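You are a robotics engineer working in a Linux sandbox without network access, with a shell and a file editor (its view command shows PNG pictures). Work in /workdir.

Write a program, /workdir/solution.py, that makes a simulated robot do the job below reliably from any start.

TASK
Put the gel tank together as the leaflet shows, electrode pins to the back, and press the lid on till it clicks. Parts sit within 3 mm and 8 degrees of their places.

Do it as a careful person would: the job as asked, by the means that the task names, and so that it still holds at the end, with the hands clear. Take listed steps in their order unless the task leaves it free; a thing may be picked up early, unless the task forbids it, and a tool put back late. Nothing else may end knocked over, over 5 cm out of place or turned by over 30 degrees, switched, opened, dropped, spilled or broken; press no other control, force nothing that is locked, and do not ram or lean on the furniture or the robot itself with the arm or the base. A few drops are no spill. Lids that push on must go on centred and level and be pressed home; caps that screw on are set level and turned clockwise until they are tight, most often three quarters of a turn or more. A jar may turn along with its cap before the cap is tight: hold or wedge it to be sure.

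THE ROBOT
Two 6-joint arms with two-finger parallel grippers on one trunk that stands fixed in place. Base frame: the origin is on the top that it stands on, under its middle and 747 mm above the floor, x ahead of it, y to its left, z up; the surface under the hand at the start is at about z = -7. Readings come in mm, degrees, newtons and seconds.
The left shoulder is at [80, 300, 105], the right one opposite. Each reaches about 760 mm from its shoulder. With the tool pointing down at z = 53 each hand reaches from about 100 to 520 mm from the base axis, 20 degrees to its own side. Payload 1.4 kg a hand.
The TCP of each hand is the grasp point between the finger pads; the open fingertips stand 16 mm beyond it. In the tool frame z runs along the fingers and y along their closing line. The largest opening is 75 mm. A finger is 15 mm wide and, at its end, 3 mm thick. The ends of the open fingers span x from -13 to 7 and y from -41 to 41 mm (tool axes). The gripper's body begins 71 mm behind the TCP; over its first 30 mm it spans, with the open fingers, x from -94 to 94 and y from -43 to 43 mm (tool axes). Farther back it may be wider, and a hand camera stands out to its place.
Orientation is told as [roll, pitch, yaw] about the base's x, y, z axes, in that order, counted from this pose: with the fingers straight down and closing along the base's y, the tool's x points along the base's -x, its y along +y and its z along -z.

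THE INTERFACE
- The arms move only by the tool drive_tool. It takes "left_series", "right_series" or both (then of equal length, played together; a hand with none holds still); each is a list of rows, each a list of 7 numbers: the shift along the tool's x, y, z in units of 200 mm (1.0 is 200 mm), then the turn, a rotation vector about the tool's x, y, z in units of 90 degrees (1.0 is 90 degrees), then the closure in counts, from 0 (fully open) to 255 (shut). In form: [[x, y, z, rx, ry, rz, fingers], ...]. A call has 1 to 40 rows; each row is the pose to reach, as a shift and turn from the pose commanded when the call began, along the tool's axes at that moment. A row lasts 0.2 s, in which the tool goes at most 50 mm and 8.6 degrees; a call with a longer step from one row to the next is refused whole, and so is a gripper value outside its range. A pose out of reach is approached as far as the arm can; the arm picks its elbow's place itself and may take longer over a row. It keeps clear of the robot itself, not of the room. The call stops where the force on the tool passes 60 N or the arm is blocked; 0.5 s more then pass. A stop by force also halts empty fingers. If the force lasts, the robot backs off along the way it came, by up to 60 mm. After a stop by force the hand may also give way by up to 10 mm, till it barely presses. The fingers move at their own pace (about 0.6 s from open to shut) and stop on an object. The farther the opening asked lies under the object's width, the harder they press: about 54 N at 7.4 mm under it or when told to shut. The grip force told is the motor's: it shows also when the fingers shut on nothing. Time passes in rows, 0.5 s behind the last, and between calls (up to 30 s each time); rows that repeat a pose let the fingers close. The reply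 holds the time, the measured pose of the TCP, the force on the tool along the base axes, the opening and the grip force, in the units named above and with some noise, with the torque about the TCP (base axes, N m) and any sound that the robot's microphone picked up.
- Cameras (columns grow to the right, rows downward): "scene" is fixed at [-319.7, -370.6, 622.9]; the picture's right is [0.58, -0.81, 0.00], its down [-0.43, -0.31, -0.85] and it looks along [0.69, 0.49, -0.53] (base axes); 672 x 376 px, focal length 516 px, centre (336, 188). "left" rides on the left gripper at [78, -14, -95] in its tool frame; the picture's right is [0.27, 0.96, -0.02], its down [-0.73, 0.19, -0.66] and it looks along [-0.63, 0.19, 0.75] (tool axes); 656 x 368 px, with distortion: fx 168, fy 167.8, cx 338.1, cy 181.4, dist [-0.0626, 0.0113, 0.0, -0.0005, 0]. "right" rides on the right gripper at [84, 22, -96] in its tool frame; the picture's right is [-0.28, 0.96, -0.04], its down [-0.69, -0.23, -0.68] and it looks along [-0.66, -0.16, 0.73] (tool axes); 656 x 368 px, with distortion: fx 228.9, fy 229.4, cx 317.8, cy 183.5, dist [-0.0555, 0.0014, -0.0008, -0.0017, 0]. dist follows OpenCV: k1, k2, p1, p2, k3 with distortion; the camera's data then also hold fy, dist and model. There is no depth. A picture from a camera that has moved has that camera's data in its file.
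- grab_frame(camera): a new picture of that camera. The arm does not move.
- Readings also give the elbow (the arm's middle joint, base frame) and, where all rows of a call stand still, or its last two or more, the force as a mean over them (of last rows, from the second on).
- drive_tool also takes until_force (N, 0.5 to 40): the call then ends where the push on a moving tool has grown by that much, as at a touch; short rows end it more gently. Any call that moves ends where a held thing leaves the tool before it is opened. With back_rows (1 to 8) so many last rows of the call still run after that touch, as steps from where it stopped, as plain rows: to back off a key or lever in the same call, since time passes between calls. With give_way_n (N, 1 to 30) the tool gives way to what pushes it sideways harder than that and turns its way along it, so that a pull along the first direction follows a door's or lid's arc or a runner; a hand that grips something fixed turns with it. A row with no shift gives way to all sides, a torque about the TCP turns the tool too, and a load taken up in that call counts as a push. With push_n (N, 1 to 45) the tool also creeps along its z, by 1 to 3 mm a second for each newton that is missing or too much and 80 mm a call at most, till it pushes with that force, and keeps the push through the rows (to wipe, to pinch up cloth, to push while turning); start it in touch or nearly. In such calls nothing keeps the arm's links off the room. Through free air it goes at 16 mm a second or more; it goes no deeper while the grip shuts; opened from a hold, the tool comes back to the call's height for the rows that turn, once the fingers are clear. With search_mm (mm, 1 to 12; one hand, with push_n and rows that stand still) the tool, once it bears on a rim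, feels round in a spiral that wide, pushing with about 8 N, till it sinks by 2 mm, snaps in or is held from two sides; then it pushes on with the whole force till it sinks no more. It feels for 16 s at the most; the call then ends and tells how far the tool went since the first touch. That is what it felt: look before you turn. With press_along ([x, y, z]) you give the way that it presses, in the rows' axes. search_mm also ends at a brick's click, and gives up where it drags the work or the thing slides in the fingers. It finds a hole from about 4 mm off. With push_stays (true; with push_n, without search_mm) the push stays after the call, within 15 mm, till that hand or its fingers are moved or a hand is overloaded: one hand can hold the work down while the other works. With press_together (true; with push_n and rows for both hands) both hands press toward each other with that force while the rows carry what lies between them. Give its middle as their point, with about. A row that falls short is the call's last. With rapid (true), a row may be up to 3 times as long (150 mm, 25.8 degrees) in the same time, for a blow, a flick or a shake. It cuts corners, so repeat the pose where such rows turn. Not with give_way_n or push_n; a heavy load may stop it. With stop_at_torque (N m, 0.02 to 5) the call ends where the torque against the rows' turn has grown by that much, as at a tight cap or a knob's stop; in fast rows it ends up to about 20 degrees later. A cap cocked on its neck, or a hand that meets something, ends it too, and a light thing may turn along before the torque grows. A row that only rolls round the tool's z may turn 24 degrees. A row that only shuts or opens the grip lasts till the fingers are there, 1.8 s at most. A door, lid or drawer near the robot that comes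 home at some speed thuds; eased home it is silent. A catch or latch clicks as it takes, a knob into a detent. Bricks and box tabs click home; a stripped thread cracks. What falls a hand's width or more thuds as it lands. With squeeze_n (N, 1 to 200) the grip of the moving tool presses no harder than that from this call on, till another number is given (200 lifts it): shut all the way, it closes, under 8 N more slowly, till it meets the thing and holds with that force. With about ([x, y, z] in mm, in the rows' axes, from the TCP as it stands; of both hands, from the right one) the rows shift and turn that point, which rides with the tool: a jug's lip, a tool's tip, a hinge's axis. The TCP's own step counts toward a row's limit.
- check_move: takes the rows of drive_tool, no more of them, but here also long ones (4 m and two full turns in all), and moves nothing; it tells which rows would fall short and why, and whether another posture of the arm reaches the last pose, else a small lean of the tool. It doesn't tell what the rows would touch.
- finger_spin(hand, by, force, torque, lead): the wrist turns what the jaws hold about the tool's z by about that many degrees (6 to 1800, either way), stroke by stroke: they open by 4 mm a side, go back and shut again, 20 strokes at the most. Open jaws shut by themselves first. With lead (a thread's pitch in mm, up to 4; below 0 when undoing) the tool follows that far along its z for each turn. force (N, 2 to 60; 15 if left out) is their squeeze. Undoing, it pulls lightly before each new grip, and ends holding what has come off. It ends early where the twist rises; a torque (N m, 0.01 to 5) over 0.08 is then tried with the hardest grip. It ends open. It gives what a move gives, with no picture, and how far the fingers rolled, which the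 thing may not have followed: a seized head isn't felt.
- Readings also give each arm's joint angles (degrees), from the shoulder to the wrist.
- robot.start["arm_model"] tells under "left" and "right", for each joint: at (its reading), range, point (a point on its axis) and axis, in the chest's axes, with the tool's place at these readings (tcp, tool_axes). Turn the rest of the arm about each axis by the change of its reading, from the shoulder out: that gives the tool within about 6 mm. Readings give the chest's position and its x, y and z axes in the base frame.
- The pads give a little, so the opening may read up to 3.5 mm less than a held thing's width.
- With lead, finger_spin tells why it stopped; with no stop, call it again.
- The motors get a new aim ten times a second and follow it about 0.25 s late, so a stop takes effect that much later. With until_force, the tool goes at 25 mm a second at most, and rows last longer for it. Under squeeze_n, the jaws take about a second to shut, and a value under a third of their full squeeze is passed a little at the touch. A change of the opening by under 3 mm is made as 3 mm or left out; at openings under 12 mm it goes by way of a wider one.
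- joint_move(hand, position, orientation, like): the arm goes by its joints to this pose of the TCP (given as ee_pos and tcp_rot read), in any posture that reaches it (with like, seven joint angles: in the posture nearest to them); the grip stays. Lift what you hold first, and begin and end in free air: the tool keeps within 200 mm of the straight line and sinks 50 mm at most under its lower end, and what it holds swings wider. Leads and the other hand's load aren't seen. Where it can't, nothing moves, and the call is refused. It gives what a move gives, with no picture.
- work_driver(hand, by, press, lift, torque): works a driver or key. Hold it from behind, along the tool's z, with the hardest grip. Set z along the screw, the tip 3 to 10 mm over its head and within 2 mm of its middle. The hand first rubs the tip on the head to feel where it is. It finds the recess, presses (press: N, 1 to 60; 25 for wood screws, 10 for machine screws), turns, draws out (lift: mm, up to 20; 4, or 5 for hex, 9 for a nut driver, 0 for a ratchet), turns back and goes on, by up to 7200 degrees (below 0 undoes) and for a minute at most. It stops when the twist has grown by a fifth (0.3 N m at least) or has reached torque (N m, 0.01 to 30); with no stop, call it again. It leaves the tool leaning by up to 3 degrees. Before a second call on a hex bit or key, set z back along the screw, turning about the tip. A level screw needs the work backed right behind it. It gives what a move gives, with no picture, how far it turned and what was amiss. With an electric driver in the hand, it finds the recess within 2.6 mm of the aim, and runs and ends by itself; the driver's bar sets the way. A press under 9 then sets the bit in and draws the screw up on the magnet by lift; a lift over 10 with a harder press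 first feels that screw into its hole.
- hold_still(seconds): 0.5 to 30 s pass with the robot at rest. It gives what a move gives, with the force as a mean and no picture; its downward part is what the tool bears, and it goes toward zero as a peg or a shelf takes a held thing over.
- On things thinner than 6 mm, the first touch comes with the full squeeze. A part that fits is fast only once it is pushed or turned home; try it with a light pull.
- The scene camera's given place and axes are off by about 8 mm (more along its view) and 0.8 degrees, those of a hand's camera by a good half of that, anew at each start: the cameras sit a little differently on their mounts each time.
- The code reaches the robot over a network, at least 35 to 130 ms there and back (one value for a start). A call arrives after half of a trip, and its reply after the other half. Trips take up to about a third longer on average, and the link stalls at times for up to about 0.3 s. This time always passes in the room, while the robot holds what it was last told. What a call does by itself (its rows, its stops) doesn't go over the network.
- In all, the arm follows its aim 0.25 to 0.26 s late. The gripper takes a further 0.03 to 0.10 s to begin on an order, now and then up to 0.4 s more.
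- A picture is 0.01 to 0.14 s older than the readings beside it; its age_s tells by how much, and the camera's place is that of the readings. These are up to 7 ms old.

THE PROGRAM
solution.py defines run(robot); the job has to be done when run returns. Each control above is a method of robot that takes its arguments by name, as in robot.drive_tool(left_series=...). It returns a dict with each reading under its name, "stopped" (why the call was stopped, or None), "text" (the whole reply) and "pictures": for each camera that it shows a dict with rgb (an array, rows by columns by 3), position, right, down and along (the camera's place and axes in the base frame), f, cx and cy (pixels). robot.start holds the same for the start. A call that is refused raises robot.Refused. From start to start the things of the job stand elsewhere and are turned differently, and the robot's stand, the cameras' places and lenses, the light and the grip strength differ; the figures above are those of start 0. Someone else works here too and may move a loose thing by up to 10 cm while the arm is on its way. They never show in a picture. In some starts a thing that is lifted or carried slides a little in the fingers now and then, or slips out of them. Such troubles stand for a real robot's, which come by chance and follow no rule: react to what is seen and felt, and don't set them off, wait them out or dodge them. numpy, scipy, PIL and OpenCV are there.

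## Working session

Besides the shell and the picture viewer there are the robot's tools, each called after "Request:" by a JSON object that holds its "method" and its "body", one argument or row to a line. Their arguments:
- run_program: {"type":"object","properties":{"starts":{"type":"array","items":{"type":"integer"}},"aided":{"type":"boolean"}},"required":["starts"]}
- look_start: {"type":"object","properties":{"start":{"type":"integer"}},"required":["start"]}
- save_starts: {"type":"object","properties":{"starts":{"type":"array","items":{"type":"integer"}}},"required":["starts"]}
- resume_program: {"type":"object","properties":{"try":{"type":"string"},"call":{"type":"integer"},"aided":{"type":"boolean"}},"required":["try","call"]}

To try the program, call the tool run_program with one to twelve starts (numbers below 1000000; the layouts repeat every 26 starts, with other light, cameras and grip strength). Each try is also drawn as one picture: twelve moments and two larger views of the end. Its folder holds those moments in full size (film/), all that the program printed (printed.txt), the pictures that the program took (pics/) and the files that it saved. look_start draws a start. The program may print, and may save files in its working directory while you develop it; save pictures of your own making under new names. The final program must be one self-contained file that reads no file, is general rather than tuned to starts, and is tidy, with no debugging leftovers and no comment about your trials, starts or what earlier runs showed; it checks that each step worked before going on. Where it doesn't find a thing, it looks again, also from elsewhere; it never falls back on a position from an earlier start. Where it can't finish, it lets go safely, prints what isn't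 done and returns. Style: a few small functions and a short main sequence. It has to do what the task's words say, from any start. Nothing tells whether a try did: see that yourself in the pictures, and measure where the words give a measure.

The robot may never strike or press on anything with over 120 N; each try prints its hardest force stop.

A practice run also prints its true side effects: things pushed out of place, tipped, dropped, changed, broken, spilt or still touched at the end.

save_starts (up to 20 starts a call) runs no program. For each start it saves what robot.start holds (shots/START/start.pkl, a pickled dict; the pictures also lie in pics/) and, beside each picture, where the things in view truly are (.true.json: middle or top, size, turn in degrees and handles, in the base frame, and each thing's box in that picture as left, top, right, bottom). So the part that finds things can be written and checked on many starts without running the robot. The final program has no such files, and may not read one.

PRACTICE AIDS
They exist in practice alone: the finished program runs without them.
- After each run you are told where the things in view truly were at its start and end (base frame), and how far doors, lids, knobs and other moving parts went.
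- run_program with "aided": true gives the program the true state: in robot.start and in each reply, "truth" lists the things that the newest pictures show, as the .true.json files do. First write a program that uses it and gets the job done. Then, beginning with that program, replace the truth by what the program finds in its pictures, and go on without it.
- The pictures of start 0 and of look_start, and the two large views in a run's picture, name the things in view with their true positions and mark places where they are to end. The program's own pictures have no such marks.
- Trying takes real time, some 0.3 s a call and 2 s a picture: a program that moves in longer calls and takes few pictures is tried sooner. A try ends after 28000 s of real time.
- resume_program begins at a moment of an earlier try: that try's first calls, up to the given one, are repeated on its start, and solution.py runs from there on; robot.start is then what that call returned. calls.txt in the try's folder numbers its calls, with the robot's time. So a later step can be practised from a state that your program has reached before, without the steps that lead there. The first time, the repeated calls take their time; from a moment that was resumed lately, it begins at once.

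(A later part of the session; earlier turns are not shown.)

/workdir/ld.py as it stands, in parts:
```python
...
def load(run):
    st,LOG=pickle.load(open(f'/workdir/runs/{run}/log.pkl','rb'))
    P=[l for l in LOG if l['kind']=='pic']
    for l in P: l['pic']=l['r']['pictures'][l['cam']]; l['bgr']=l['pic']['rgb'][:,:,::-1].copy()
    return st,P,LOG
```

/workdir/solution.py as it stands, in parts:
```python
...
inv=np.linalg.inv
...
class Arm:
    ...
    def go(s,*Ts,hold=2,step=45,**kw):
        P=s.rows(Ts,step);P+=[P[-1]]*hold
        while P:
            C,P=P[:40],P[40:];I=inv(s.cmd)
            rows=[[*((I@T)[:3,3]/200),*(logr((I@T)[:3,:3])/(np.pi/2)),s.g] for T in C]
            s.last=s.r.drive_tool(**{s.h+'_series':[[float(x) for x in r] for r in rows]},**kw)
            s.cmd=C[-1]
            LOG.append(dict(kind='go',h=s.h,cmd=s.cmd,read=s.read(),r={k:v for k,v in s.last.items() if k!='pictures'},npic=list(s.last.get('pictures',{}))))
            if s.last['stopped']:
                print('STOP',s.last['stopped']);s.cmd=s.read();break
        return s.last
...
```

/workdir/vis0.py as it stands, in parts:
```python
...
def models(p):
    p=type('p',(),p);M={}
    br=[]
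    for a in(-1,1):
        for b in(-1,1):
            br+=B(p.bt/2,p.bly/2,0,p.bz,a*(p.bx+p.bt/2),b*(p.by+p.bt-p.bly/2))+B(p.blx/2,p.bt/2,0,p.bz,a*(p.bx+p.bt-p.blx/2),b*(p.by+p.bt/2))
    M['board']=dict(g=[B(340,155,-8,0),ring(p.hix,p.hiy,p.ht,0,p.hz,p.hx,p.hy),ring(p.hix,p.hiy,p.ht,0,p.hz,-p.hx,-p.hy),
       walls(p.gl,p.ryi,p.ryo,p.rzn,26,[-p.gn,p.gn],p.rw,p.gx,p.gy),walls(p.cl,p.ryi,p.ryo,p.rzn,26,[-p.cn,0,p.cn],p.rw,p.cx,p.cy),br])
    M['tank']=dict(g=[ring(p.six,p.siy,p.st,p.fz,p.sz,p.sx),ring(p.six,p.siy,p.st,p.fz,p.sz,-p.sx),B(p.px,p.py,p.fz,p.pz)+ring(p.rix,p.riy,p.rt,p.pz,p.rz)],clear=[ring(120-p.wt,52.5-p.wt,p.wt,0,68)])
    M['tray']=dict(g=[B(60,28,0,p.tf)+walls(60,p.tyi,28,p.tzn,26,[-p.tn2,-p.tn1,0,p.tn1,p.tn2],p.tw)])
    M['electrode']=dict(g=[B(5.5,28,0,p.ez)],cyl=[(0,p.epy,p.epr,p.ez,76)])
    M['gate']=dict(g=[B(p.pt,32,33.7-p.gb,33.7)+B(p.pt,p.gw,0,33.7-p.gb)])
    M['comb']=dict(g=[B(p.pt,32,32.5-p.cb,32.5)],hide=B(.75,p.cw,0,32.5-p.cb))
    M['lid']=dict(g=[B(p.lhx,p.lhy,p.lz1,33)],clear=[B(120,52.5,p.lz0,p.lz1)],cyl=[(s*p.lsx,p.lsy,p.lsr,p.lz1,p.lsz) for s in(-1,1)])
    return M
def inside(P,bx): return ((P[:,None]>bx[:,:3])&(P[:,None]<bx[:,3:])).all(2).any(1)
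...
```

View /workdir/v/a.png

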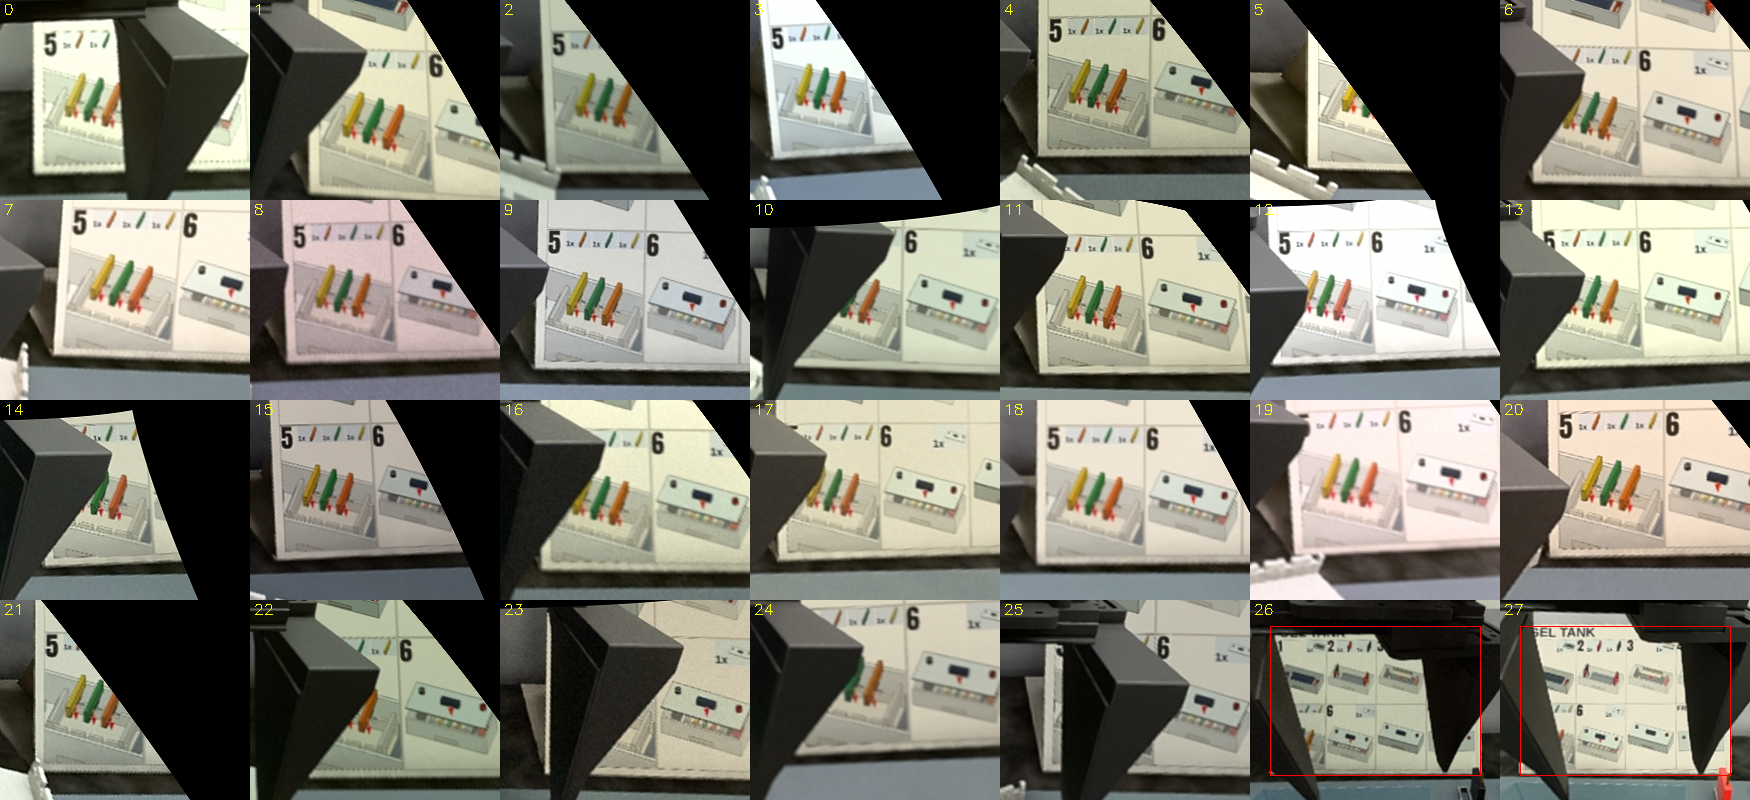

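```bash
cd /workdir
mkdir -p src; cat > src/1_geometry.py <<'E'
"""Put the gel tank together: electrodes, tray, gates, combs, lid.

Every picture of a hand camera is matched, edge by edge, against models of the kit. A Kalman
filter turns the matches into the places of the parts and the errors of both arms. All poses are
in the kit's frame and at its nominal size: origin on the board under the tank's middle, x to
the right, y to the back, z up; lengths in mm, angles in degrees.
"""
import functools
import itertools
from collections import namedtuple

import cv2
import numpy as np
from numpy.linalg import inv, norm
from scipy.linalg import block_diag
from scipy.spatial.transform import Rotation

RANDOM = np.random.default_rng(0)
BOTH = (-1, 1)


class Trouble(Exception):
    """A step did not work out."""


# ---------------------------------------------------------------- poses

def twist(vector):
    """Poses from shifts and rotation vectors, six numbers each."""
    vector = np.asarray(vector, float)
    poses = np.tile(np.eye(4), vector.shape[:-1] + (1, 1))
    turns = Rotation.from_rotvec(np.radians(vector[..., 3:]).reshape(-1, 3)).as_matrix()
    poses[..., :3, :3] = turns.reshape(vector.shape[:-1] + (3, 3))
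    poses[..., :3, 3] = vector[..., :3]
    return poses


def untwist(poses):
    turns = Rotation.from_matrix(poses[..., :3, :3].reshape(-1, 3, 3)).as_rotvec(degrees=True)
    return np.concatenate([poses[..., :3, 3], turns.reshape(poses.shape[:-2] + (3,))], -1)


def pose(x=0, y=0, z=0, rx=0, ry=0, rz=0):
    return twist(np.stack(np.broadcast_arrays(x, y, z, rx, ry, rz), -1))


def pointing(x, y, z, heading, lean):
    """A tool that points down and leans toward its heading, with its camera behind."""
    return pose(x, y, z, rz=heading) @ pose(ry=180 - np.asarray(lean))


def turned(poses, vectors):
    return vectors @ np.swapaxes(poses[..., :3, :3], -1, -2)


def moved(poses, points):
    return turned(poses, points) + poses[..., None, :3, 3]


def tilt(poses):
    """The angle between a pose's z axis and the vertical."""
    return np.degrees(np.arccos(np.minimum(abs(poses[..., 2, 2]), 1)))


def unit(vectors):
    return vectors / (norm(vectors, axis=-1, keepdims=True) + 1e-9)


def ramp(value, zero, one):
    return np.clip((value - zero) / (one - zero), 0, 1)


def grid(*axes):
    return [mesh.ravel() for mesh in np.meshgrid(*axes, indexing="ij")]


# ---------------------------------------------------------------- shapes

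def rectangle(x0, x1, y0, y1, z):
    return [(x0, y0, z), (x1, y0, z), (x1, y1, z), (x0, y1, z)]


def box(half_x, half_y, bottom, top, x=0, y=0):
    """A list of one solid. A solid is convex and given by its two level faces."""
    return [[rectangle(x - half_x, x + half_x, y - half_y, y + half_y, z) for z in (bottom, top)]]


def post(radius, bottom, top, x, y):
    turns = np.radians(np.arange(0, 360, 30))
    return [[[(x + radius * np.cos(a), y + radius * np.sin(a), z) for a in turns]
             for z in (bottom, top)]]


def fence(half_x, half_y, wall, bottom, top, x=0, y=0):
    """Four walls round an opening of the given size."""
    return [solid for side in BOTH for solid in
            box(wall / 2, half_y + wall, bottom, top, x + side * (half_x + wall / 2), y)
            + box(half_x, wall / 2, bottom, top, x, y + side * (half_y + wall / 2))]


def notched_walls(half_x, notches, x=0, y=0):
    """The two walls of the tray or of a rack."""
    ends = [-half_x] + [notch + side * 3.6 for notch in notches for side in BOTH] + [half_x]
    teeth = [solid for side in BOTH for a, b in zip(ends[::2], ends[1::2])
             for solid in box((b - a) / 2, 1.9, 18, 26, x + (a + b) / 2, y + side * 26)]
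    return teeth + box(half_x, 1.9, 0, 18, x, y - 26) + box(half_x, 1.9, 0, 18, x, y + 26)


def faces(solid):
    """The outward planes of a solid: its sides, then its two level faces."""
    first, second = np.array(solid, float)
    sides = unit(np.cross(np.roll(first, -1, 0) - first, second - first))
    normals = np.vstack([sides, [[0, 0, 1]] * 2])
    anchors = np.vstack([first, first[0], second[0]])
    normals *= np.sign((normals * (anchors - np.mean(solid, (0, 1)))).sum(1))[:, None]
    return np.c_[normals, -(normals * anchors).sum(1)]


def edge_points(solid):
    """Points along a solid's edges, each with the edge's direction and its two faces' normals."""
    first, second = np.array(solid, float)
    normals, count = faces(solid)[:, :3], len(first)
    for i, j in zip(range(count), np.roll(range(count), -1)):
        for a, b, k in (first[i], first[j], -2), (second[i], second[j], -1), (first[j], second[j], j):
            steps = int(np.clip(norm(b - a) / 2.2, 1, 120))
            for share in (np.arange(steps) + 0.501) / steps:
                yield a + share * (b - a), unit(b - a), normals[i], normals[k]


class Shape:
    """A rigid thing of convex solids: opaque ones, clear ones that show their outline, and
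    unseen ones that only take up room. Paint lists points that show a known colour."""

    def __init__(self, opaque, clear=(), unseen=(), paint=()):
        solids = [*opaque, *clear, *unseen]
        planes = [faces(solid) for solid in solids]
        self.planes = np.array([np.resize(p, (max(map(len, planes)), 4)) for p in planes])
        self.opaque = self.planes[:len(opaque)]
        self.paint = [(colour, np.array(points, float)) for colour, points in paint]
        rows = [np.array(list(edge_points(solid))) for solid in solids]
        owner = np.repeat(range(len(solids)), [len(row) for row in rows])
        self.skin, along, one, other = np.concatenate(rows).transpose(1, 0, 2)
        filled = sum(self.distance(self.skin + 0.05 * (a * one + b * other), self.opaque) < 0
                     for a in BOTH for b in BOTH)
        is_opaque = owner < len(opaque)
        keep = np.where(is_opaque, filled == 1, owner < len(opaque) + len(clear))
        self.points, self.along = self.skin[keep], along[keep]
        self.normals = np.stack([one[keep], other[keep]])
        self.sharp = (is_opaque & ((one * other).sum(1) < 0.7))[keep]

    def distance(self, points, planes=None):
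        """About how far each point lies outside the solids; negative inside."""
        planes = self.planes if planes is None else planes
        return (np.inner(points, planes[..., :3]) + planes[..., 3]).max(-1).min(-1)

    def hides(self, points, eye, margin):
        """Which lines of sight pass through the opaque solids, grown by the margin."""
        near, far = (np.inner(p, self.opaque[..., :3]) + self.opaque[..., 3] - margin
                     for p in (points, eye))
        cut = near / (near - far + 1e-12)
        enter = np.where(near > 0, np.where(far > 0, 2, cut), 0).max(-1)
        leave = np.where((far > 0) & (near <= 0), cut, 1).min(-1)
        return (enter < leave).any(-1)

    def facing(self, eye, index=slice(None)):
        """For each edge point, how many of its two faces look toward the eye."""
        normals = self.normals[:, index]
        return (np.inner(eye, normals) > (normals * self.points[index]).sum(-1)).sum(-2)

    def shows(self, eye, index=slice(None)):
        facing = self.facing(eye, index)
        return (facing == 1) | ((facing == 2) & self.sharp[index])


def gap(one, one_pose, other, other_pose):
    """The least distance between two shapes."""
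    between = inv(one_pose) @ other_pose
    return min(one.distance(moved(between, other.skin)).min(),
               other.distance(moved(inv(between), one.skin)).min())


@functools.lru_cache(None)
def hand_shape(opening):
    """The gripper in its tool frame: wedge-shaped fingers, body, wrist and camera."""
    sections = [(-7.6, 8.4, 1.8, 11.4), (-27, 10, 5.9, -16.8), (-55, 11.4, 21.6, -58),
                (-60, 11.4, 21.6, -66)]
    fingers = []
    for side in BOTH:
        levels = [rectangle(far, near, side * opening / 2, side * (opening / 2 + thick), z)
                  for far, near, thick, z in sections]
        fingers += zip(levels, levels[1:])
    body = box(46, max(50, opening / 2 + 23), -110, -66, -34)
    return Shape(fingers + body,
                 unseen=box(75, 70, -270, -110, -44) + box(27, 45, -135, -78, 88))


# ---------------------------------------------------------------- the kit

TABLE, FLOOR, PLATFORM, RIM, TANK_TOP, PIN_TOP = -8, 9, 26, 30, 68, 85
SLOT_X, GATE_NOTCHES, COMB_NOTCHES = 92, (-52, 52), (-26, 0, 26)
GATE_RACK, COMB_RACK = (34, (-18, 18), 175, -60), (48.5, (-33, 0, 33), -270, -30)


def kit_shape():
    """The board with its racks and the tank; the table and the leaflet's room are kept clear."""
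    solids = box(340, 155, TABLE, 0) + notched_walls(*GATE_RACK) + notched_walls(*COMB_RACK)
    solids += box(68, 47.5, FLOOR, PLATFORM) + fence(61.2, 29.2, 3, PLATFORM, RIM)
    for side in BOTH:
        solids += fence(6.1, 28.6, 3.8, 0, 11.8, side * 175.1, side * 85.1)
        solids += fence(6.1, 28.6, 3.8, FLOOR, RIM, side * SLOT_X)
        for end in BOTH:
            solids += box(3.2, 13.2, 0, 7, side * 123.7, end * 46.3)
            solids += box(13.2, 3.2, 0, 7, side * 113.7, end * 56.3)
    leaflet = [rectangle(-240, 300, 170, 400, TABLE), rectangle(-240, 300, 323, 400, 280)]
    table = box(900, 500, -60, TABLE)
    return Shape(solids, unseen=fence(115, 47.5, 5, 0, TANK_TOP) + table + [leaflet])


def electrode_shape(colour):
    return Shape(box(5.5, 28, 0, 56) + post(1.9, 56, 76, 0, 18),
                 paint=[(colour, [(0, y, z) for y in (-20, 0, 20) for z in (20, 35, 50)]),
                        ("warm", [(0, 18, z) for z in (63, 66, 69, 72)])])


KIT = kit_shape()
TRAY = Shape(box(60, 27.9, 0, 4.5) + notched_walls(60, sorted(GATE_NOTCHES + COMB_NOTCHES)),
             paint=[("white", [(x, y, z) for x in (-52, -20, 20, 52)
                               for y, z in ((-26, 14), (0, 4), (26, 14))])])
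GATE = Shape(box(3, 32, 13.7, 33.7) + box(3, 22.7, 0, 13.7))
COMB = Shape(box(3, 32, 12.5, 32.5), unseen=box(1, 21, 0, 12.5),
             paint=[("warm", [(0, y, z) for y in (-27, -10, 10, 27) for z in (24, 31)])])
LID = Shape(box(27.3, 7.2, 12.7, 33) + post(9.1, 12.7, 26.6, -SLOT_X, 18)
            + post(9.1, 12.7, 26.6, SLOT_X, 18),
            clear=box(120, 52.5, 7.7, 12.7), unseen=fence(111, 44, 3, 0, 7.7),
            paint=[("blue", [(x, 0, z) for x in (-20, 0, 20) for z in (17, 27)]),
                   ("red", [(SLOT_X + x, 18 + y, 20) for x in (-4, 4) for y in (-4, 4)]),
                   ("black", [(x - SLOT_X, 18 + y, 20) for x in (-4, 4) for y in (-4, 4)])])


E
cat > src/2_vision.py <<'E'
# ---------------------------------------------------------------- pictures

Match = namedtuple("Match", "pose weight pull score")


class View:
    """A picture with its lens; pose is the camera's place in the kit's frame, once known."""

    def __init__(self, picture):
        self.picture = picture
        self.rgb = cv2.GaussianBlur(np.asarray(picture["rgb"], np.float32), (0, 0), 0.5)
        self.slopes = [cv2.Scharr(self.rgb, -1, *order) / 32 for order in ((1, 0), (0, 1))]
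        self.faint = max(5.0, 2.5 * float(np.median(norm(self.slopes[0], axis=2))))
        self.free = np.zeros(self.rgb.shape[:2], np.uint8)
        self.free[3:-3, 3:-3] = 1
        self.pose = None

    def project(self, points):
        """The pixels of points given in the camera's frame."""
        lens = self.picture
        k1, k2, p1, p2, k3 = map(float, lens["dist"])
        depth = np.maximum(points[..., 2], 0.01)
        x, y = points[..., 0] / depth, points[..., 1] / depth
        r2 = np.minimum(x * x + y * y, 5)
        bend = 1 + r2 * (k1 + r2 * (k2 + r2 * k3)) + np.clip(2 * (p1 * y + p2 * x), -0.1, 0.1)
        return np.stack([(x * bend + p2 * r2) * lens["f"] + lens["cx"] - 0.5,
                         (y * bend + p1 * r2) * lens["fy"] + lens["cy"] - 0.5], -1)

    def cells(self, points):
        """Row and column of each point, and whether the picture shows that pixel."""
        last = np.array(self.free.shape[::-1]) - 1
        column, row = np.moveaxis(np.clip(self.project(points) + 0.5, 0, last).astype(int), -1, 0)
        central = points[..., 0] ** 2 + points[..., 1] ** 2 < 4 * points[..., 2].clip(0) ** 2
        return row, column, central & (self.free[row, column] > 0)

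    def across(self, points, along):
        """The normals, in the picture, of edges through these points."""
        return unit(self.project(points + along) - self.project(points))[..., ::-1] * [-1, 1]

    def cover(self, shape, placed):
        """Mark the pixels that a shape, placed in the camera's frame, covers."""
        points = moved(placed, shape.skin)
        for planes in shape.opaque:
            own = (shape.distance(shape.skin, planes[None]) < 0.1) & (points[:, 2] > 5)
            outline = cv2.convexHull(self.project(points[own]).astype(np.int32))
            cv2.fillConvexPoly(self.free, outline, 0)
            cv2.polylines(self.free, [outline], True, 0, 5)

    def edges_near(self, pixels, normals, reach):
        """Offsets and strengths of the clearest edges that cross each pixel's normal."""
        steps = np.arange(-reach - 1, reach + 1.1, 0.5)
        along = normals[:, ::-1] * [1, -1]
        spots = [(pixels + shift * along)[:, None] + steps[:, None] * normals[:, None]
                 for shift in (-1.2, 0, 1.2)]
        slopes = np.mean([[cv2.remap(slope, spot.astype(np.float32), None, cv2.INTER_CUBIC)
                           for slope in self.slopes] for spot in spots], 0)
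        rise, skew = (norm(np.einsum("dmkc,md->mkc", slopes, way), axis=2)
                      for way in (normals, along))
        before, here, after = rise[:, :-2], rise[:, 1:-1], rise[:, 2:]
        peak = (here >= before) & (here > after) & (skew[:, 1:-1] < 0.5 * here)
        strength = peak * here ** 2 / (here ** 2 + self.faint ** 2)
        strength *= np.sqrt(here / (cv2.dilate(here, np.ones((1, 13))) + 1e-9))
        offset = steps[1:-1] + peak * (after - before) / (4 * abs(2 * here - before - after) + 1e-9)
        best = np.argsort(-strength, axis=1)[:, :2 + reach // 3]
        return np.take_along_axis(offset, best, 1), np.take_along_axis(strength, best, 1)

    @functools.cached_property
    def edge_maps(self):
        """For twelve directions, how much more edge lies near each pixel than round about."""
        x, y = self.slopes
        xx, yy, xy = (cv2.GaussianBlur(p.sum(2), (0, 0), 0.8) for p in (x * x, y * y, x * y))
        maps = []
        for angle in np.radians(np.arange(0, 360, 30)):
            edge = ((xx - yy) * np.cos(angle) + 2 * xy * np.sin(angle)) / (
                xx + yy + 1.5 * self.faint ** 2)
            edge = cv2.dilate(np.float32(edge.clip(0) ** 2), np.ones((3, 3)))
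            maps.append(cv2.GaussianBlur(edge, (0, 0), 1.5) - 0.6 * cv2.blur(edge, (25, 25)))
        return np.array(maps, np.float16)

    @functools.cached_property
    def colours(self):
        """How well each pixel fits each paint, judged against the board's own colour."""
        board = moved(inv(self.pose), np.stack(grid(range(-320, 321, 10), range(-140, 141, 10), 0), 1))
        row, column, seen = self.cells(board)
        ground = np.median(self.rgb[row[seen], column[seen]], 0) if seen.any() else 128
        red, _, blue = np.moveaxis((self.rgb + 8) / (ground + 8), 2, 0)
        return dict(vivid_colours(self.rgb), white=ramp(red, 1.05, 1.45),
                    black=ramp(np.maximum(red, blue), 0.85, 0.5), blue=ramp(blue / red, 1.1, 1.35))


def vivid_colours(rgb):
    """Maps of red, and of warm: orange, brass, yellow or green."""
    hue, saturation, value = np.moveaxis(cv2.cvtColor(rgb, cv2.COLOR_RGB2HSV), 2, 0)
    vivid = ramp(saturation * value / (value + 20), 0.2, 0.36)
    return dict(red=vivid * ramp(abs((hue + 185) % 360 - 180), 26, 16),
                warm=vivid * ramp(hue, 6, 14) * ramp(hue, 165, 150))


def pull_to_edges(offset, strength, slope, mean, cov):
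    """The twist that best lays model points on picture edges, from many tries within its prior."""
    firmness = inv(cov)
    tries = np.vstack([np.zeros(6), RANDOM.multivariate_normal(mean, cov, 300, method="eigh")])
    widest = np.clip(np.sqrt(np.mean(slope @ cov * slope) * 6), 1, 3)
    for width, keep in zip(np.geomspace(widest, 0.8, 7), (20, 20, 10, 6, 3, 1, 1)):
        miss = offset - (tries @ slope.T)[..., None]
        like = strength * np.exp(-0.5 * (miss / width) ** 2)
        pick = like.argmax(2)[..., None]
        miss, like = (np.take_along_axis(a, pick, 2)[..., 0] for a in (miss, like))
        back = (mean - tries) @ firmness
        best = np.argsort((back * (mean - tries)).sum(1) - 1.5 * like.sum(1))[:keep]
        weight = (slope.T * like[best, None]) @ slope
        pull = (like * miss)[best] @ slope
        step = np.linalg.solve(weight + firmness, (pull + back[best])[..., None])[..., 0]
        tries = tries[best] + step
    return tries[0], weight[0], pull[0] - weight[0] @ step[0], like[best[0]].mean()


def match(view, shape, index, expected, cov):
    """Fit the given edge points of a shape, expected at a pose in the camera's frame."""
    placed, nudges = expected, twist(0.01 * np.eye(6))
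    for share in (1, 0.3):
        points = moved(placed, shape.points[index])
        pixels, normals = view.project(points), view.across(points, turned(placed, shape.along[index]))
        shifts = view.project(moved(placed @ nudges, shape.points[index])) - pixels
        slope = (shifts * normals).sum(2).T / 0.01
        reach = int(np.clip(3 * share * np.sqrt((slope @ cov * slope).sum(1)).max(), 3, 24))
        step, weight, pull, score = pull_to_edges(*view.edges_near(pixels, normals, reach), slope,
                                                  untwist(inv(placed) @ expected), cov)
        placed = placed @ twist(step)
    return Match(placed, weight, pull, score)


def visible(view, shape, placed, others=()):
    """Evenly spaced edge points of a shape that neither it nor the other shapes hide."""
    eye, points = inv(placed)[:3, 3], moved(placed, shape.points)
    row, column, seen = view.cells(points)
    sideways = abs((unit(shape.points - eye) * shape.along).sum(1)) < 0.95
    index = np.flatnonzero(seen & sideways & shape.shows(eye))
    index = index[~shape.hides(shape.points[index], eye, -0.03)]
    for other, where, margin in others:
        back = inv(where)
        index = index[~other.hides(moved(back, points[index]), back[:3, 3], margin)]
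    return index[np.unique(row[index] // 3 * 1000 + column[index] // 3, return_index=True)[1]]


def edge_score(view, shape, placed, count):
    """For many poses in the camera's frame: the summed edge response, and the points in view."""
    index = np.linspace(0, len(shape.points) - 1, count).astype(int)
    points = moved(placed, shape.points[index]).astype(np.float32)
    normals = view.across(points, turned(placed, shape.along[index]).astype(np.float32))
    direction = np.rint(np.arctan2(normals[..., 1], normals[..., 0]) * 12 / np.pi).astype(int) % 12
    row, column, seen = view.cells(points)
    seen &= shape.shows(-np.einsum("nji,nj->ni", placed[:, :3, :3], placed[:, :3, 3]), index)
    return (view.edge_maps[direction, row, column] * seen).sum(1, float), seen.sum(1)


def paint_scores(views, shape, poses):
    """For each paint of a shape, the share of its points that show it; a half where none is seen."""
    scores = []
    for colour, points in shape.paint:
        hits, count = 0.25, 0.5
        for view in views:
            row, column, seen = view.cells(moved(inv(view.pose) @ poses, points))
            hits = hits + (view.colours[colour][row, column] * seen).sum(-1)
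            count = count + seen.sum(-1)
        scores.append(hits / count)
    return scores


def climb(poses, score, spread, rounds=6):
    """Improve each pose by random steps that shrink; the best comes first."""
    for size in np.geomspace(1, 0.25, rounds):
        steps = RANDOM.normal(size=(len(poses), 40, 6)) * spread * size
        steps[:, 0] = 0
        tries = poses[:, None] @ twist(steps)
        scores = score(tries.reshape(-1, 4, 4)).reshape(len(poses), -1)
        poses = tries[np.arange(len(poses)), scores.argmax(1)]
    return poses[np.argsort(-scores.max(1))]


def blobs(mask, count):
    """The pixels, as column and row, of the largest patches of a mask."""
    _, labels, stats, _ = cv2.connectedComponentsWithStats(mask.astype(np.uint8))
    largest = 1 + np.argsort(-stats[1:, cv2.CC_STAT_AREA])[:count]
    return [np.argwhere(labels == i)[:, ::-1] for i in largest if stats[i, cv2.CC_STAT_AREA] > 20]


# ---------------------------------------------------------------- what is known

class Belief:
    """A Kalman filter over the kit's place and size, the arms' errors and the parts' poses."""

    def __init__(self):
        self.mean, self.cov = np.zeros(0), np.zeros((0, 0))

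    def add(self, spread):
        self.mean = np.r_[self.mean, np.zeros(len(spread))]
        self.cov = block_diag(self.cov, np.diag(np.square(spread)))
        return slice(len(self.mean) - len(spread), len(self.mean))

    def loosen(self, span, spread, keep=1.0):
        self.mean[span] *= keep
        self.cov[span] *= keep
        self.cov[:, span] *= keep
        self.cov[span, span] += np.diag(np.square(spread))

    def linearise(self, predict, around):
        states = self.mean + np.vstack([0 * self.mean, 1e-4 * np.eye(len(self.mean))])
        twists = untwist(inv(around) @ predict(states))
        return twists[0], (twists[1:] - twists[0]).T / 1e-4

    def expect(self, predict):
        """A pose that depends on the state, with its covariance."""
        expected = predict(self.mean)
        slope = self.linearise(predict, expected)[1]
        return expected, slope @ self.cov @ slope.T

    def fuse(self, predict, found):
        prior = self.mean
        for _ in range(4):
            miss, slope = self.linearise(predict, found.pose)
            gain = self.cov @ slope.T @ inv(np.eye(6) + found.weight @ slope @ self.cov @ slope.T)
            self.mean = prior + gain @ (found.pull + found.weight @ (slope @ (self.mean - prior) - miss))
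        cov = self.cov - gain @ found.weight @ slope @ self.cov
        self.cov = (cov + cov.T) / 2


E
cat > src/3_arm.py <<'E'
# ---------------------------------------------------------------- arms

SHOULDER, UPPER_ARM, FOREARM, WRIST, TCP = (20, 0, 105), 264, 252.2, 74, (44, 0, 166)
JOINT_LOW, JOINT_HIGH = np.array([[-110, -40, 22, -70, -80, -114], [110, 110, 150, 99.5, 80, 114]])
JOINT_USUAL = np.array([0, 25, 65, 90, 0, 0])
PLAY = np.array([0.8, 0.8, 0.6, 0.15, 0.15, 0.15])
SAFE_HEIGHT = PIN_TOP + 14
WIDEST = 75


def forward(joints):
    """The tool's pose over the arm's foot."""
    swing, shoulder, elbow, pitch, side, roll = np.moveaxis(joints, -1, 0)
    return (pose(rz=swing) @ pose(*SHOULDER, ry=shoulder) @ pose(z=UPPER_ARM, ry=elbow)
            @ pose(z=FOREARM, ry=pitch) @ pose(z=WRIST, rx=side) @ pose(rz=roll) @ pose(*TCP))


def backward(tools):
    """The joints for tool poses over the arm's foot; the elbow is straight where out of reach."""
    x, y, z = np.moveaxis(tools[..., :3, 3] - tools[..., :3, :3] @ TCP, -1, 0)
    swing = np.arctan2(y, x)
    turn = pose(rz=-np.degrees(swing)) @ tools
    down = np.arctan2(turn[..., 0, 2], turn[..., 2, 2]) % (2 * np.pi)
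    out = np.hypot(x, y) - SHOULDER[0] - WRIST * np.sin(down)
    up = z - SHOULDER[2] - WRIST * np.cos(down)
    stretch = (out ** 2 + up ** 2 - UPPER_ARM ** 2 - FOREARM ** 2) / (2 * UPPER_ARM * FOREARM)
    elbow = np.arccos(np.clip(stretch, -1, 1))
    shoulder = np.arctan2(out, up) - np.arctan2(FOREARM * np.sin(elbow),
                                                UPPER_ARM + FOREARM * np.cos(elbow))
    side = -np.arcsin(np.clip(turn[..., 1, 2], -1, 1))
    roll = np.arctan2(turn[..., 1, 0], turn[..., 1, 1])
    return np.degrees(np.stack([swing, shoulder, elbow, down - shoulder - elbow, side, roll], -1))


def between(start, end, step):
    """Poses from start to end that are at most a step, or 8 degrees, apart."""
    change = untwist(inv(start) @ end)
    count = int(max(norm(change[:3]) / step, norm(change[3:]) / 8)) + 1
    return list(start @ twist(np.outer(np.arange(1, count + 1) / count, change)))


class Arm:
    """One arm with its camera. Its readings are corrected by the errors learnt from pictures."""

    def __init__(self, bench, name, side):
        self.bench, self.robot, self.belief = bench, bench.robot, bench.belief
        self.name, self.side, self.held = name, side, None
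        self.foot = pose(*self.robot.start["arm_model"][name]["point"][0][:2])
        self.stand = self.belief.add([3, 3, 3, 0.8, 0.8, 0.1])
        self.offsets = self.belief.add([1.5, 2, 2, 2.5, 2, 2.5])
        self.gains = self.belief.add([0.003, 0.01, 0.01, 0.01, 0.01, 0.003])
        self.bracket = self.belief.add([3, 3, 5, 0.3, 0.3, 0.4])
        self.play = self.belief.add(PLAY)
        self.read(self.robot.start)
        self.command, self.closure = self.foot @ forward(self.joints), 0
        picture = self.robot.start["pictures"][name]
        axes = np.array([picture[axis] for axis in ("right", "down", "along")]).T
        camera = pose(*picture["position"], *Rotation.from_matrix(axes).as_rotvec(degrees=True))
        self.mount = inv(self.command) @ camera

    def read(self, reply):
        roll, pitch, yaw = reply[self.name + "_tcp_rot"]
        tool = pose(*reply[self.name + "_ee_pos"], rz=yaw) @ pose(ry=pitch) @ pose(rx=roll)
        self.joints = backward(inv(self.foot) @ tool @ pose(ry=180))
        self.opening = reply[self.name + "_opening"]

    def tool(self, state=None, joints=None, then=np.eye(4)):
        """Where the tool, or a frame that rides on it, truly is."""
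        state = self.belief.mean if state is None else state
        joints = self.joints if joints is None else joints
        joints = joints + state[..., self.offsets] + state[..., self.gains] * (joints - JOINT_USUAL)
        tool = (inv(self.bench.kit_pose(state)) @ self.foot @ twist(state[..., self.stand])
                @ forward(joints) @ twist(state[..., self.play]) @ then)
        tool[..., :3, 3] /= self.bench.size(state)[..., None]
        return tool

    def lens(self, state):
        return self.mount @ twist(state[..., self.bracket])

    def camera(self, state):
        return self.tool(state, then=self.lens(state))

    def aim(self):
        """Where the tool was last told to be."""
        return self.tool(joints=backward(inv(self.foot) @ self.command))

    def solve(self, tools):
        """The joint readings that put the tool at these poses."""
        state, tools = self.belief.mean, np.array(tools)
        tools[..., :3, 3] *= self.bench.size()
        joints = backward(inv(self.foot @ twist(state[self.stand])) @ self.bench.kit_pose(state)
                          @ tools @ inv(twist(state[self.play])))
        return JOINT_USUAL + (joints - state[self.offsets] - JOINT_USUAL) / (1 + state[self.gains])

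    def slack(self, tools):
        """How many degrees the tightest joint has left at these poses."""
        joints = self.solve(tools)
        return np.minimum(joints - JOINT_LOW, JOINT_HIGH - joints).min(-1)

    def send(self, commands, step=45, **options):
        """Drive through poses given as the robot reads them; stop where the robot stops."""
        rows = [row for ends in zip([self.command, *commands], commands) for row in between(*ends, step)]
        for first in range(0, len(rows), 40):
            chunk = np.array(rows[first:first + 40])
            series = untwist(inv(self.command) @ chunk) / [200, 200, 200, 90, 90, 90]
            options[self.name + "_series"] = [row + [self.closure] for row in series.tolist()]
            before = forward(self.joints)
            reply = self.robot.drive_tool(**options)
            for arm in self.bench.arms:
                arm.read(reply)
            keep = np.exp(-(norm(untwist(inv(before) @ forward(self.joints))) + 8) / 80)
            self.belief.loosen(self.play, PLAY * np.sqrt(1 - keep ** 2), keep)
            self.command = chunk[-1]
            if reply["stopped"] or "push_n" in options:
                self.command = self.foot @ forward(self.joints)
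                break
        return reply

    def drive(self, tools, step=45, **options):
        return self.send(self.foot @ forward(self.solve(tools)), step, **options)

    def move(self, tools, step=45):
        """Drive through free air."""
        stopped = self.drive(tools, step)["stopped"]
        if stopped:
            raise Trouble(f"the {self.name} arm was stopped: {stopped}")

    def set_jaws(self, width, **options):
        self.closure = float(np.clip(255 * (1 - width * self.bench.size() / WIDEST), 0, 255))
        self.send([self.command] * 5, **options)

    def eased(self, tool):
        """The pose, leaning away from the arm's foot as little as brings it within reach."""
        swing = self.solve(tool)[0] - untwist(self.bench.kit_pose(self.belief.mean))[5]
        hinge = pose(*tool[:3, 3], rz=swing)
        leaning = hinge @ pose(ry=-np.arange(50)) @ inv(hinge) @ tool
        return leaning[np.argmax(np.minimum(self.slack(leaning), 0))]

    def rise(self, tool):
        """The way from a pose straight up till hand and load are clear of everything."""
        skin = hand_shape(WIDEST).skin
        if self.held:
            skin = np.vstack([skin, moved(self.held.in_hand(), self.held.shape.skin)])
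        path = [self.eased(tool)]
        while len(path) < 20:
            lacking = SAFE_HEIGHT - moved(path[-1], skin)[:, 2].min()
            if lacking < 1:
                break
            tool = pose(z=min(lacking, 20)) @ tool
            path.append(self.eased(tool))
        return path

    def travel(self, goal):
        """Go up, across and down to a pose."""
        up, down = self.rise(self.aim()), self.rise(goal)[::-1]
        first, last = self.solve([up[-1], down[0]])
        count = int(norm((last - first) * [1.6, 1, 1, 0.5, 1, 1]) / 7) + 2
        across = [self.rise(self.tool(joints=joints))[-1] for joints in np.linspace(first, last, count)]
        self.move(up[1:] + across[1:-1] + down + down[-1:])

    def settle(self, goal, within=0.6):
        """Nudge the soft arm till the tool is at the goal."""
        for _ in range(4):
            miss = untwist(inv(self.tool()) @ goal)
            if norm(miss[:3]) < within and norm(miss[3:]) < 0.5:
                break
            self.move([self.aim() @ twist(miss)])

    def park(self):
        home = self.tool(joints=np.array([self.side * 10, -12, 100, 72, 0, 0]))
        if norm(untwist(inv(self.tool()) @ home)) > 20:
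            self.travel(home)


E
cat > src/4_bench.py <<'E'
# ---------------------------------------------------------------- parts

Grasp = namedtuple("Grasp", "pose width cost")
LYING = (1.5, 1.5, 1, 1, 1, 1.5)


def grasps(height, along_y, along_x):
    """Grips from above. The jaws close along the part's y or x; each is a width and a cost."""
    return [Grasp(pointing(0, 0, height, heading, lean), width, cost)
            for headings, (width, cost) in (((0, 180), along_y), ((-90, 90), along_x))
            for heading in headings for lean in range(-10, 51, 5)]


class Part:
    """A loose part: its model, the ways to grip it, and where it lies or how it is held."""

    def __init__(self, bench, name, shape, grips, keyed=False):
        self.belief, self.name, self.shape, self.grasps = bench.belief, name, shape, grips
        self.keyed = keyed
        self.span = self.belief.add(LYING)
        self.anchor = self.arm = None
        self.score = 0

    def lay(self, where, spread=LYING):
        if self.arm:
            self.arm.held = None
        self.anchor, self.arm = where, None
        self.belief.loosen(self.span, spread, keep=0)

    def in_hand(self):
        return twist(self.belief.mean[self.span]) @ self.anchor

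    def pose(self, state=None):
        state = self.belief.mean if state is None else state
        change = twist(state[..., self.span])
        return self.arm.tool(state) @ change @ self.anchor if self.arm else self.anchor @ change


class Bench:
    """The robot, the kit and its parts, as far as they are known."""

    def __init__(self, robot):
        self.robot, self.belief = robot, Belief()
        self.kit = self.belief.add([40, 120, 7, 0.01, 0.01, 7])
        self.scale = self.belief.add([0.03])
        self.arms = [Arm(self, "left", 1), Arm(self, "right", -1)]
        self.electrodes = [Part(self, colour + " electrode", electrode_shape(colour),
                                grasps(46, (56, 1), (11, 0)), keyed=True) for colour in ("black", "red")]
        self.tray = Part(self, "tray", TRAY, grasps(22, (56, 0), (120, np.inf)))
        self.gates = [Part(self, "gate", GATE, grasps(27, (64, 1), (6, 0))) for _ in GATE_NOTCHES]
        self.combs = [Part(self, "comb", COMB, grasps(26, (64, 1), (6, 0))) for _ in COMB_NOTCHES]
        self.lid = Part(self, "lid", LID, grasps(30, (14.5, 1), (55, 0)), keyed=True)
        self.parts = [*self.electrodes, self.tray, *self.combs, self.lid, *self.gates]

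    def kit_pose(self, state):
        """The kit's frame in the robot's: somewhere in front of it, and facing it."""
        return pose(x=350, z=3) @ twist(state[..., self.kit]) @ pose(rz=-90)

    def size(self, state=None):
        return 0.97 + (self.belief.mean if state is None else state)[..., self.scale.start]

    def hand(self, tool):
        """The pose that brings a hand shape, which is in true millimetres, into the kit's frame."""
        return tool @ np.diag([1 / self.size()] * 3 + [1])

    def things(self, but=None):
        """Shape and pose of the kit and of each part that has been found."""
        return [(KIT, np.eye(4))] + [(part.shape, part.pose()) for part in self.parts
                                     if part is not but and part.anchor is not None]

    def blockers(self, camera, but):
        """What may hide a part, or the kit, from a camera: shape, pose in its frame and margin."""
        things = [(shape, where, -0.5) for shape, where in self.things(but) if shape is not but]
        hands = [(hand_shape(round(arm.opening)), self.hand(arm.tool()), 1.2) for arm in self.arms]
        return [(shape, inv(camera) @ where, margin) for shape, where, margin in hands + things]

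    def track(self, view, arm, part=None):
        """Match a part, or the kit, in a picture and learn from it. Tell how well it fits."""
        shape = part.shape if part else KIT

        def predict(state):
            return inv(arm.camera(state)) @ (part.pose(state) if part else np.eye(4))

        expected, cov = self.belief.expect(predict)
        index = visible(view, shape, expected, self.blockers(arm.camera(self.belief.mean), part or KIT))
        if len(index) < 15:
            return None
        found = match(view, shape, index, expected, cov)
        if found.score > FITS:
            self.belief.fuse(predict, found)
        return found.score

    def snap(self, arm):
        return View(self.robot.grab_frame(camera=arm.name)["pictures"][arm.name])

    def look(self, arm, *parts):
        """Take a picture; locate the camera on the kit, then the given parts."""
        view = self.snap(arm)
        view.score = self.track(view, arm)
        for part in parts:
            part.score = self.track(view, arm, part)
        view.pose = arm.camera(self.belief.mean)
        view.cover(hand_shape(round(arm.opening)), inv(arm.lens(self.belief.mean)))
        return view


# ---------------------------------------------------------------- finding things

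FITS = 0.33


def calibrate_bracket(bench, arm, views):
    """Learn how the camera sits from the outline of the open fingers, which all views share."""
    view = View(dict(views[0].picture, rgb=np.mean([each.rgb for each in views], 0)))
    hand, eye = hand_shape(WIDEST), arm.mount[:3, 3]
    index = visible(view, hand, inv(arm.mount))
    index = index[(hand.facing(eye, index) == 1) & (hand.points[index, 2] > -56)]
    outward = unit(np.cross(hand.along[index], hand.points[index] - eye))
    outward *= np.sign((outward * hand.normals[:, index].sum(0)).sum(1))[:, None]
    tries = inv(arm.mount @ pose(*grid(range(-10, 11), range(-10, 11), range(-16, 17, 2))))
    light = np.log(view.rgb.mean(2) + 15)
    inner, outer = (light[view.cells(moved(tries, hand.points[index] + side * outward))[:2]]
                    for side in BOTH)
    best = tries[np.tanh(3 * (outer - inner)).mean(1).argmax()]
    found = match(view, hand, index, best, np.diag([1, 1, 1, 0.1, 0.1, 0.1]))
    bench.belief.fuse(lambda state: inv(arm.lens(state)), found)
    return found.score


def find_kit(bench, arm, view):
    """Search a picture for the kit, trying each red patch as the tank's red slot."""
    belief, best = bench.belief, None
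    view.cover(hand_shape(WIDEST), inv(arm.lens(belief.mean)))
    cameras = arm.camera(RANDOM.multivariate_normal(belief.mean, belief.cov, 2500, method="eigh"))
    rays = np.stack(grid(*[np.arange(-2, 2, 0.01)] * 2, 1), 1)
    slot = pose(SLOT_X, 0, RIM - 7)

    def score(slots):
        total, count = edge_score(view, KIT, slots @ inv(slot), 400)
        return total / (count + 60)

    for patch in blobs(vivid_colours(view.rgb)["red"] * view.free > 0.5, 4):
        ray = rays[norm(view.project(rays) - patch.mean(0), axis=1).argmin()]
        sight, guesses = cameras[:, :3, :3] @ ray, cameras.copy()
        guesses[:, :3, 3] = slot[:3, 3] + sight * ((cameras[:, 2, 3] - slot[2, 3]) / sight[:, 2])[:, None]
        slots = inv(guesses) @ slot
        for placed in climb(slots[np.argsort(-score(slots))[:16]], score, [3, 3, 4, 2, 2, 2], 8)[:3]:
            placed = placed @ inv(slot)
            index = visible(view, KIT, placed)
            if len(index) > 250:
                found = match(view, KIT, index, placed, np.diag([4, 4, 9, 1, 1, 1]))
                best = found if best is None or found.score > best.score else best
    if best is None or best.score < 0.42:
        return False
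    belief.fuse(lambda state: inv(arm.camera(state)), best)
    return True


def likeness(views, shape, poses, count):
    """A quick measure of how well a shape fits the views at each pose."""
    total, seen = np.sum([edge_score(view, shape, inv(view.pose) @ poses, count) for view in views], 0)
    paints = paint_scores(views, shape, poses)
    return total / (seen + 0.5 * count) + (0.5 * np.mean(paints, 0) if paints else 0)


def confirm(bench, part, views, where, spread):
    """Fit a part in one view after the other. Return its pose and how well it fits them all."""
    cov, total, count = np.diag(np.square(spread)), 0, 20
    for view in sorted(views, key=lambda view: norm(view.pose[:3, 3] - where[:3, 3])):
        expected = inv(view.pose) @ where
        index = visible(view, part.shape, expected, bench.blockers(view.pose, part)[2:])
        if len(index) >= 15:
            found = match(view, part.shape, index, expected, cov)
            where, cov = view.pose @ found.pose, inv(inv(cov) + found.weight) + 0.05 * np.eye(6)
            total, count = total + found.score * len(index), count + len(index)
    return where, total / count


def distinct(poses, scores, count):
    """The best poses, leaving out those close to a better one."""
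    poses, chosen = poses[np.argsort(-scores)[:3000]], []
    while len(poses) and len(chosen) < count:
        chosen.append(poses[0])
        poses = poses[norm((poses - poses[0])[:, :3] * [25, 25, 25, 1], axis=(1, 2)) > 8]
    return np.array(chosen)


def search(bench, part, views, stances, middle, reach):
    """Look for a part within reach of a point, standing in any of the stances at any turn."""
    shape, centre = part.shape, part.shape.points.mean(0)
    x, y = grid(*(np.arange(at - far, at + far, 3.5) for at, far in zip(middle, reach)))
    poses, scores = [], []
    for stance in stances:
        stance = pose(*-moved(stance, centre[None])[0, :2]) @ stance
        spots = pose(x, y)
        if shape.paint:
            colour, points = shape.paint[0]
            cells = [view.cells(moved(inv(view.pose) @ spots @ stance, points.mean(0)[None]))
                     for view in views]
            votes = sum((view.colours[colour][row, column] - 0.6) * seen
                        for view, (row, column, seen) in zip(views, cells))
            spots = spots[np.argsort(-votes[:, 0])[:2500]]
        for turn in range(0, 360 if part.keyed else 180, 6):
            tries = spots @ pose(rz=turn) @ stance
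            fit = likeness(views, shape, tries, 48)
            best = np.argsort(-fit)[:100]
            poses.append(tries[best])
            scores.append(fit[best])
    rocking = 3 if np.ptp(shape.skin[:, 0]) > 100 else 0.7
    spread = [2, 2, rocking, rocking, rocking, 2.5]
    poses = climb(distinct(np.concatenate(poses), np.concatenate(scores), 24),
                  lambda tries: likeness(views, shape, tries, 150), spread)
    poses = [where for where in distinct(poses, -np.arange(len(poses)), 24)
             if all(gap(shape, where, *thing) > -4 for thing in bench.things(part)[1:])][:4]
    results = [confirm(bench, part, views, where, spread) for where in poses]
    return sorted([(where, fit, paint_scores(views, shape, where)) for where, fit in results],
                  key=lambda r: -r[1] - (np.mean(r[2]) if r[2] else 0))


E
cat > dev.py <<'E'


import pickle as _pickle, time as _time
class _Rec:
    def __init__(s, robot): s._r = robot; s.start = robot.start; s.Refused = robot.Refused; s.log = []
    def __getattr__(s, name):
        def call(**kw):
            r = getattr(s._r, name)(**kw)
            keep = dict(r)
            if r.get('pictures'):
                keep['pictures'] = {c: {k: v for k, v in p.items() if k != 'rgb'} for c, p in r['pictures'].items()}
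            s.log.append((name, kw, keep)); return r
        return call
_run = run
def run(robot):
    global REC
    REC = _Rec(robot); t = _time.time()
    try: _run(REC)
    finally:
        _pickle.dump((robot.start, REC.log), open('log.pkl', 'wb'))
        print('real %.0f cpu %.0f' % (_time.time() - t, _time.process_time()))
E
cat > build.sh <<'E'
#!/bin/bash
cd /workdir
cat src/*.py > core.py
if [ "$1" = dev ]; then shift; cat core.py "$@" dev.py > solution.py; else cp core.py solution.py; fi
python3 -c "import solution; solution.run" && wc -l solution.py
E
chmod +x build.sh
cat > ex3.py <<'E'
OVERVIEWS = [(270, 210, 5), (270, 150, 30), (290, 130, 60)]
def run(robot):
    bench = Bench(robot)
    for arm in bench.arms:
        arm.send([pose(z=45) @ arm.command @ pose(ry=-8)])
    for arm in bench.arms:
        for x, y, h in OVERVIEWS:
            arm.send([pointing(x, arm.side * y, 185, -arm.side * h, 15)] * 2)
            bench.snap(arm)
        arm.park()
    robot.grab_frame(camera='scene')
E
./build.sh dev ex3.py; python3 - <<'E'
from core import *
import pickle,time
np.set_printoptions(precision=2,suppress=True)
st=pickle.load(open('shots/0/start.pkl','rb'))
class R: start=st
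b=Bench(R)
for a in b.arms:
    print(a.joints,st[a.name+'_joint angles'],a.command[:3,3],a.solve(a.tool()))
    for x,y,h in [(270, 210, 5), (270, 150, 30), (290, 130, 60)]: print(backward(inv(a.foot)@pointing(x,a.side*y,185,-a.side*h,15)))
    print(backward(inv(a.foot)@pose(z=45) @ a.command @ pose(ry=-8)), (a.foot@forward(np.array([a.side * 10, -12, 100, 72, 0, 0])))[:3,3])
print([(len(s.points),len(s.skin),s.planes.shape) for s in (KIT,TRAY,GATE,COMB,LID,hand_shape(75),electrode_shape('red'))])
E
```

```text
891 solution.py
[-0.38 25.2  62.02 93.88  0.31 -0.38] [0.4, 25.2, 0.0, 75.8, 80.2, 89.7, 0.4] [395.7 296.6 117. ] [-0.38 25.2  62.02 93.88  0.31 -0.38]
[-23.23 -11.78  86.84  90.66  -4.65 -17.65]
[-35.55  -5.71  81.82  88.96  -1.43  -5.36]
[-36.43   0.62  75.7   89.87   5.94  22.85]
[-0.4  18.41 60.14 94.55  0.25 -0.44] [313.98 344.78 131.46]
[ 0.38 25.85 60.08 95.67 -0.31  0.48] [0.4, 25.9, 0.0, 73.8, 82.0, 89.7, 0.5] [ 396.  -296.5  121.8] [ 0.38 25.85 60.08 95.67 -0.31  0.48]
[ 23.23 -11.78  86.84  90.66   4.65  17.65]
[35.55 -5.71 81.82 88.96  1.43  5.36]
[ 36.43   0.62  75.7   89.87  -5.94 -22.85]
[ 0.41 19.26 57.92 96.42 -0.24  0.55] [ 313.98 -344.78  131.46]
[(3556, 9674, (54, 6, 4)), (752, 1308, (15, 6, 4)), (186, 272, (2, 6, 4)), (160, 260, (2, 6, 4)), (1028, 2228, (8, 14, 4)), (794, 2582, (9, 6, 4)), (340, 352, (2, 14, 4))]
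```

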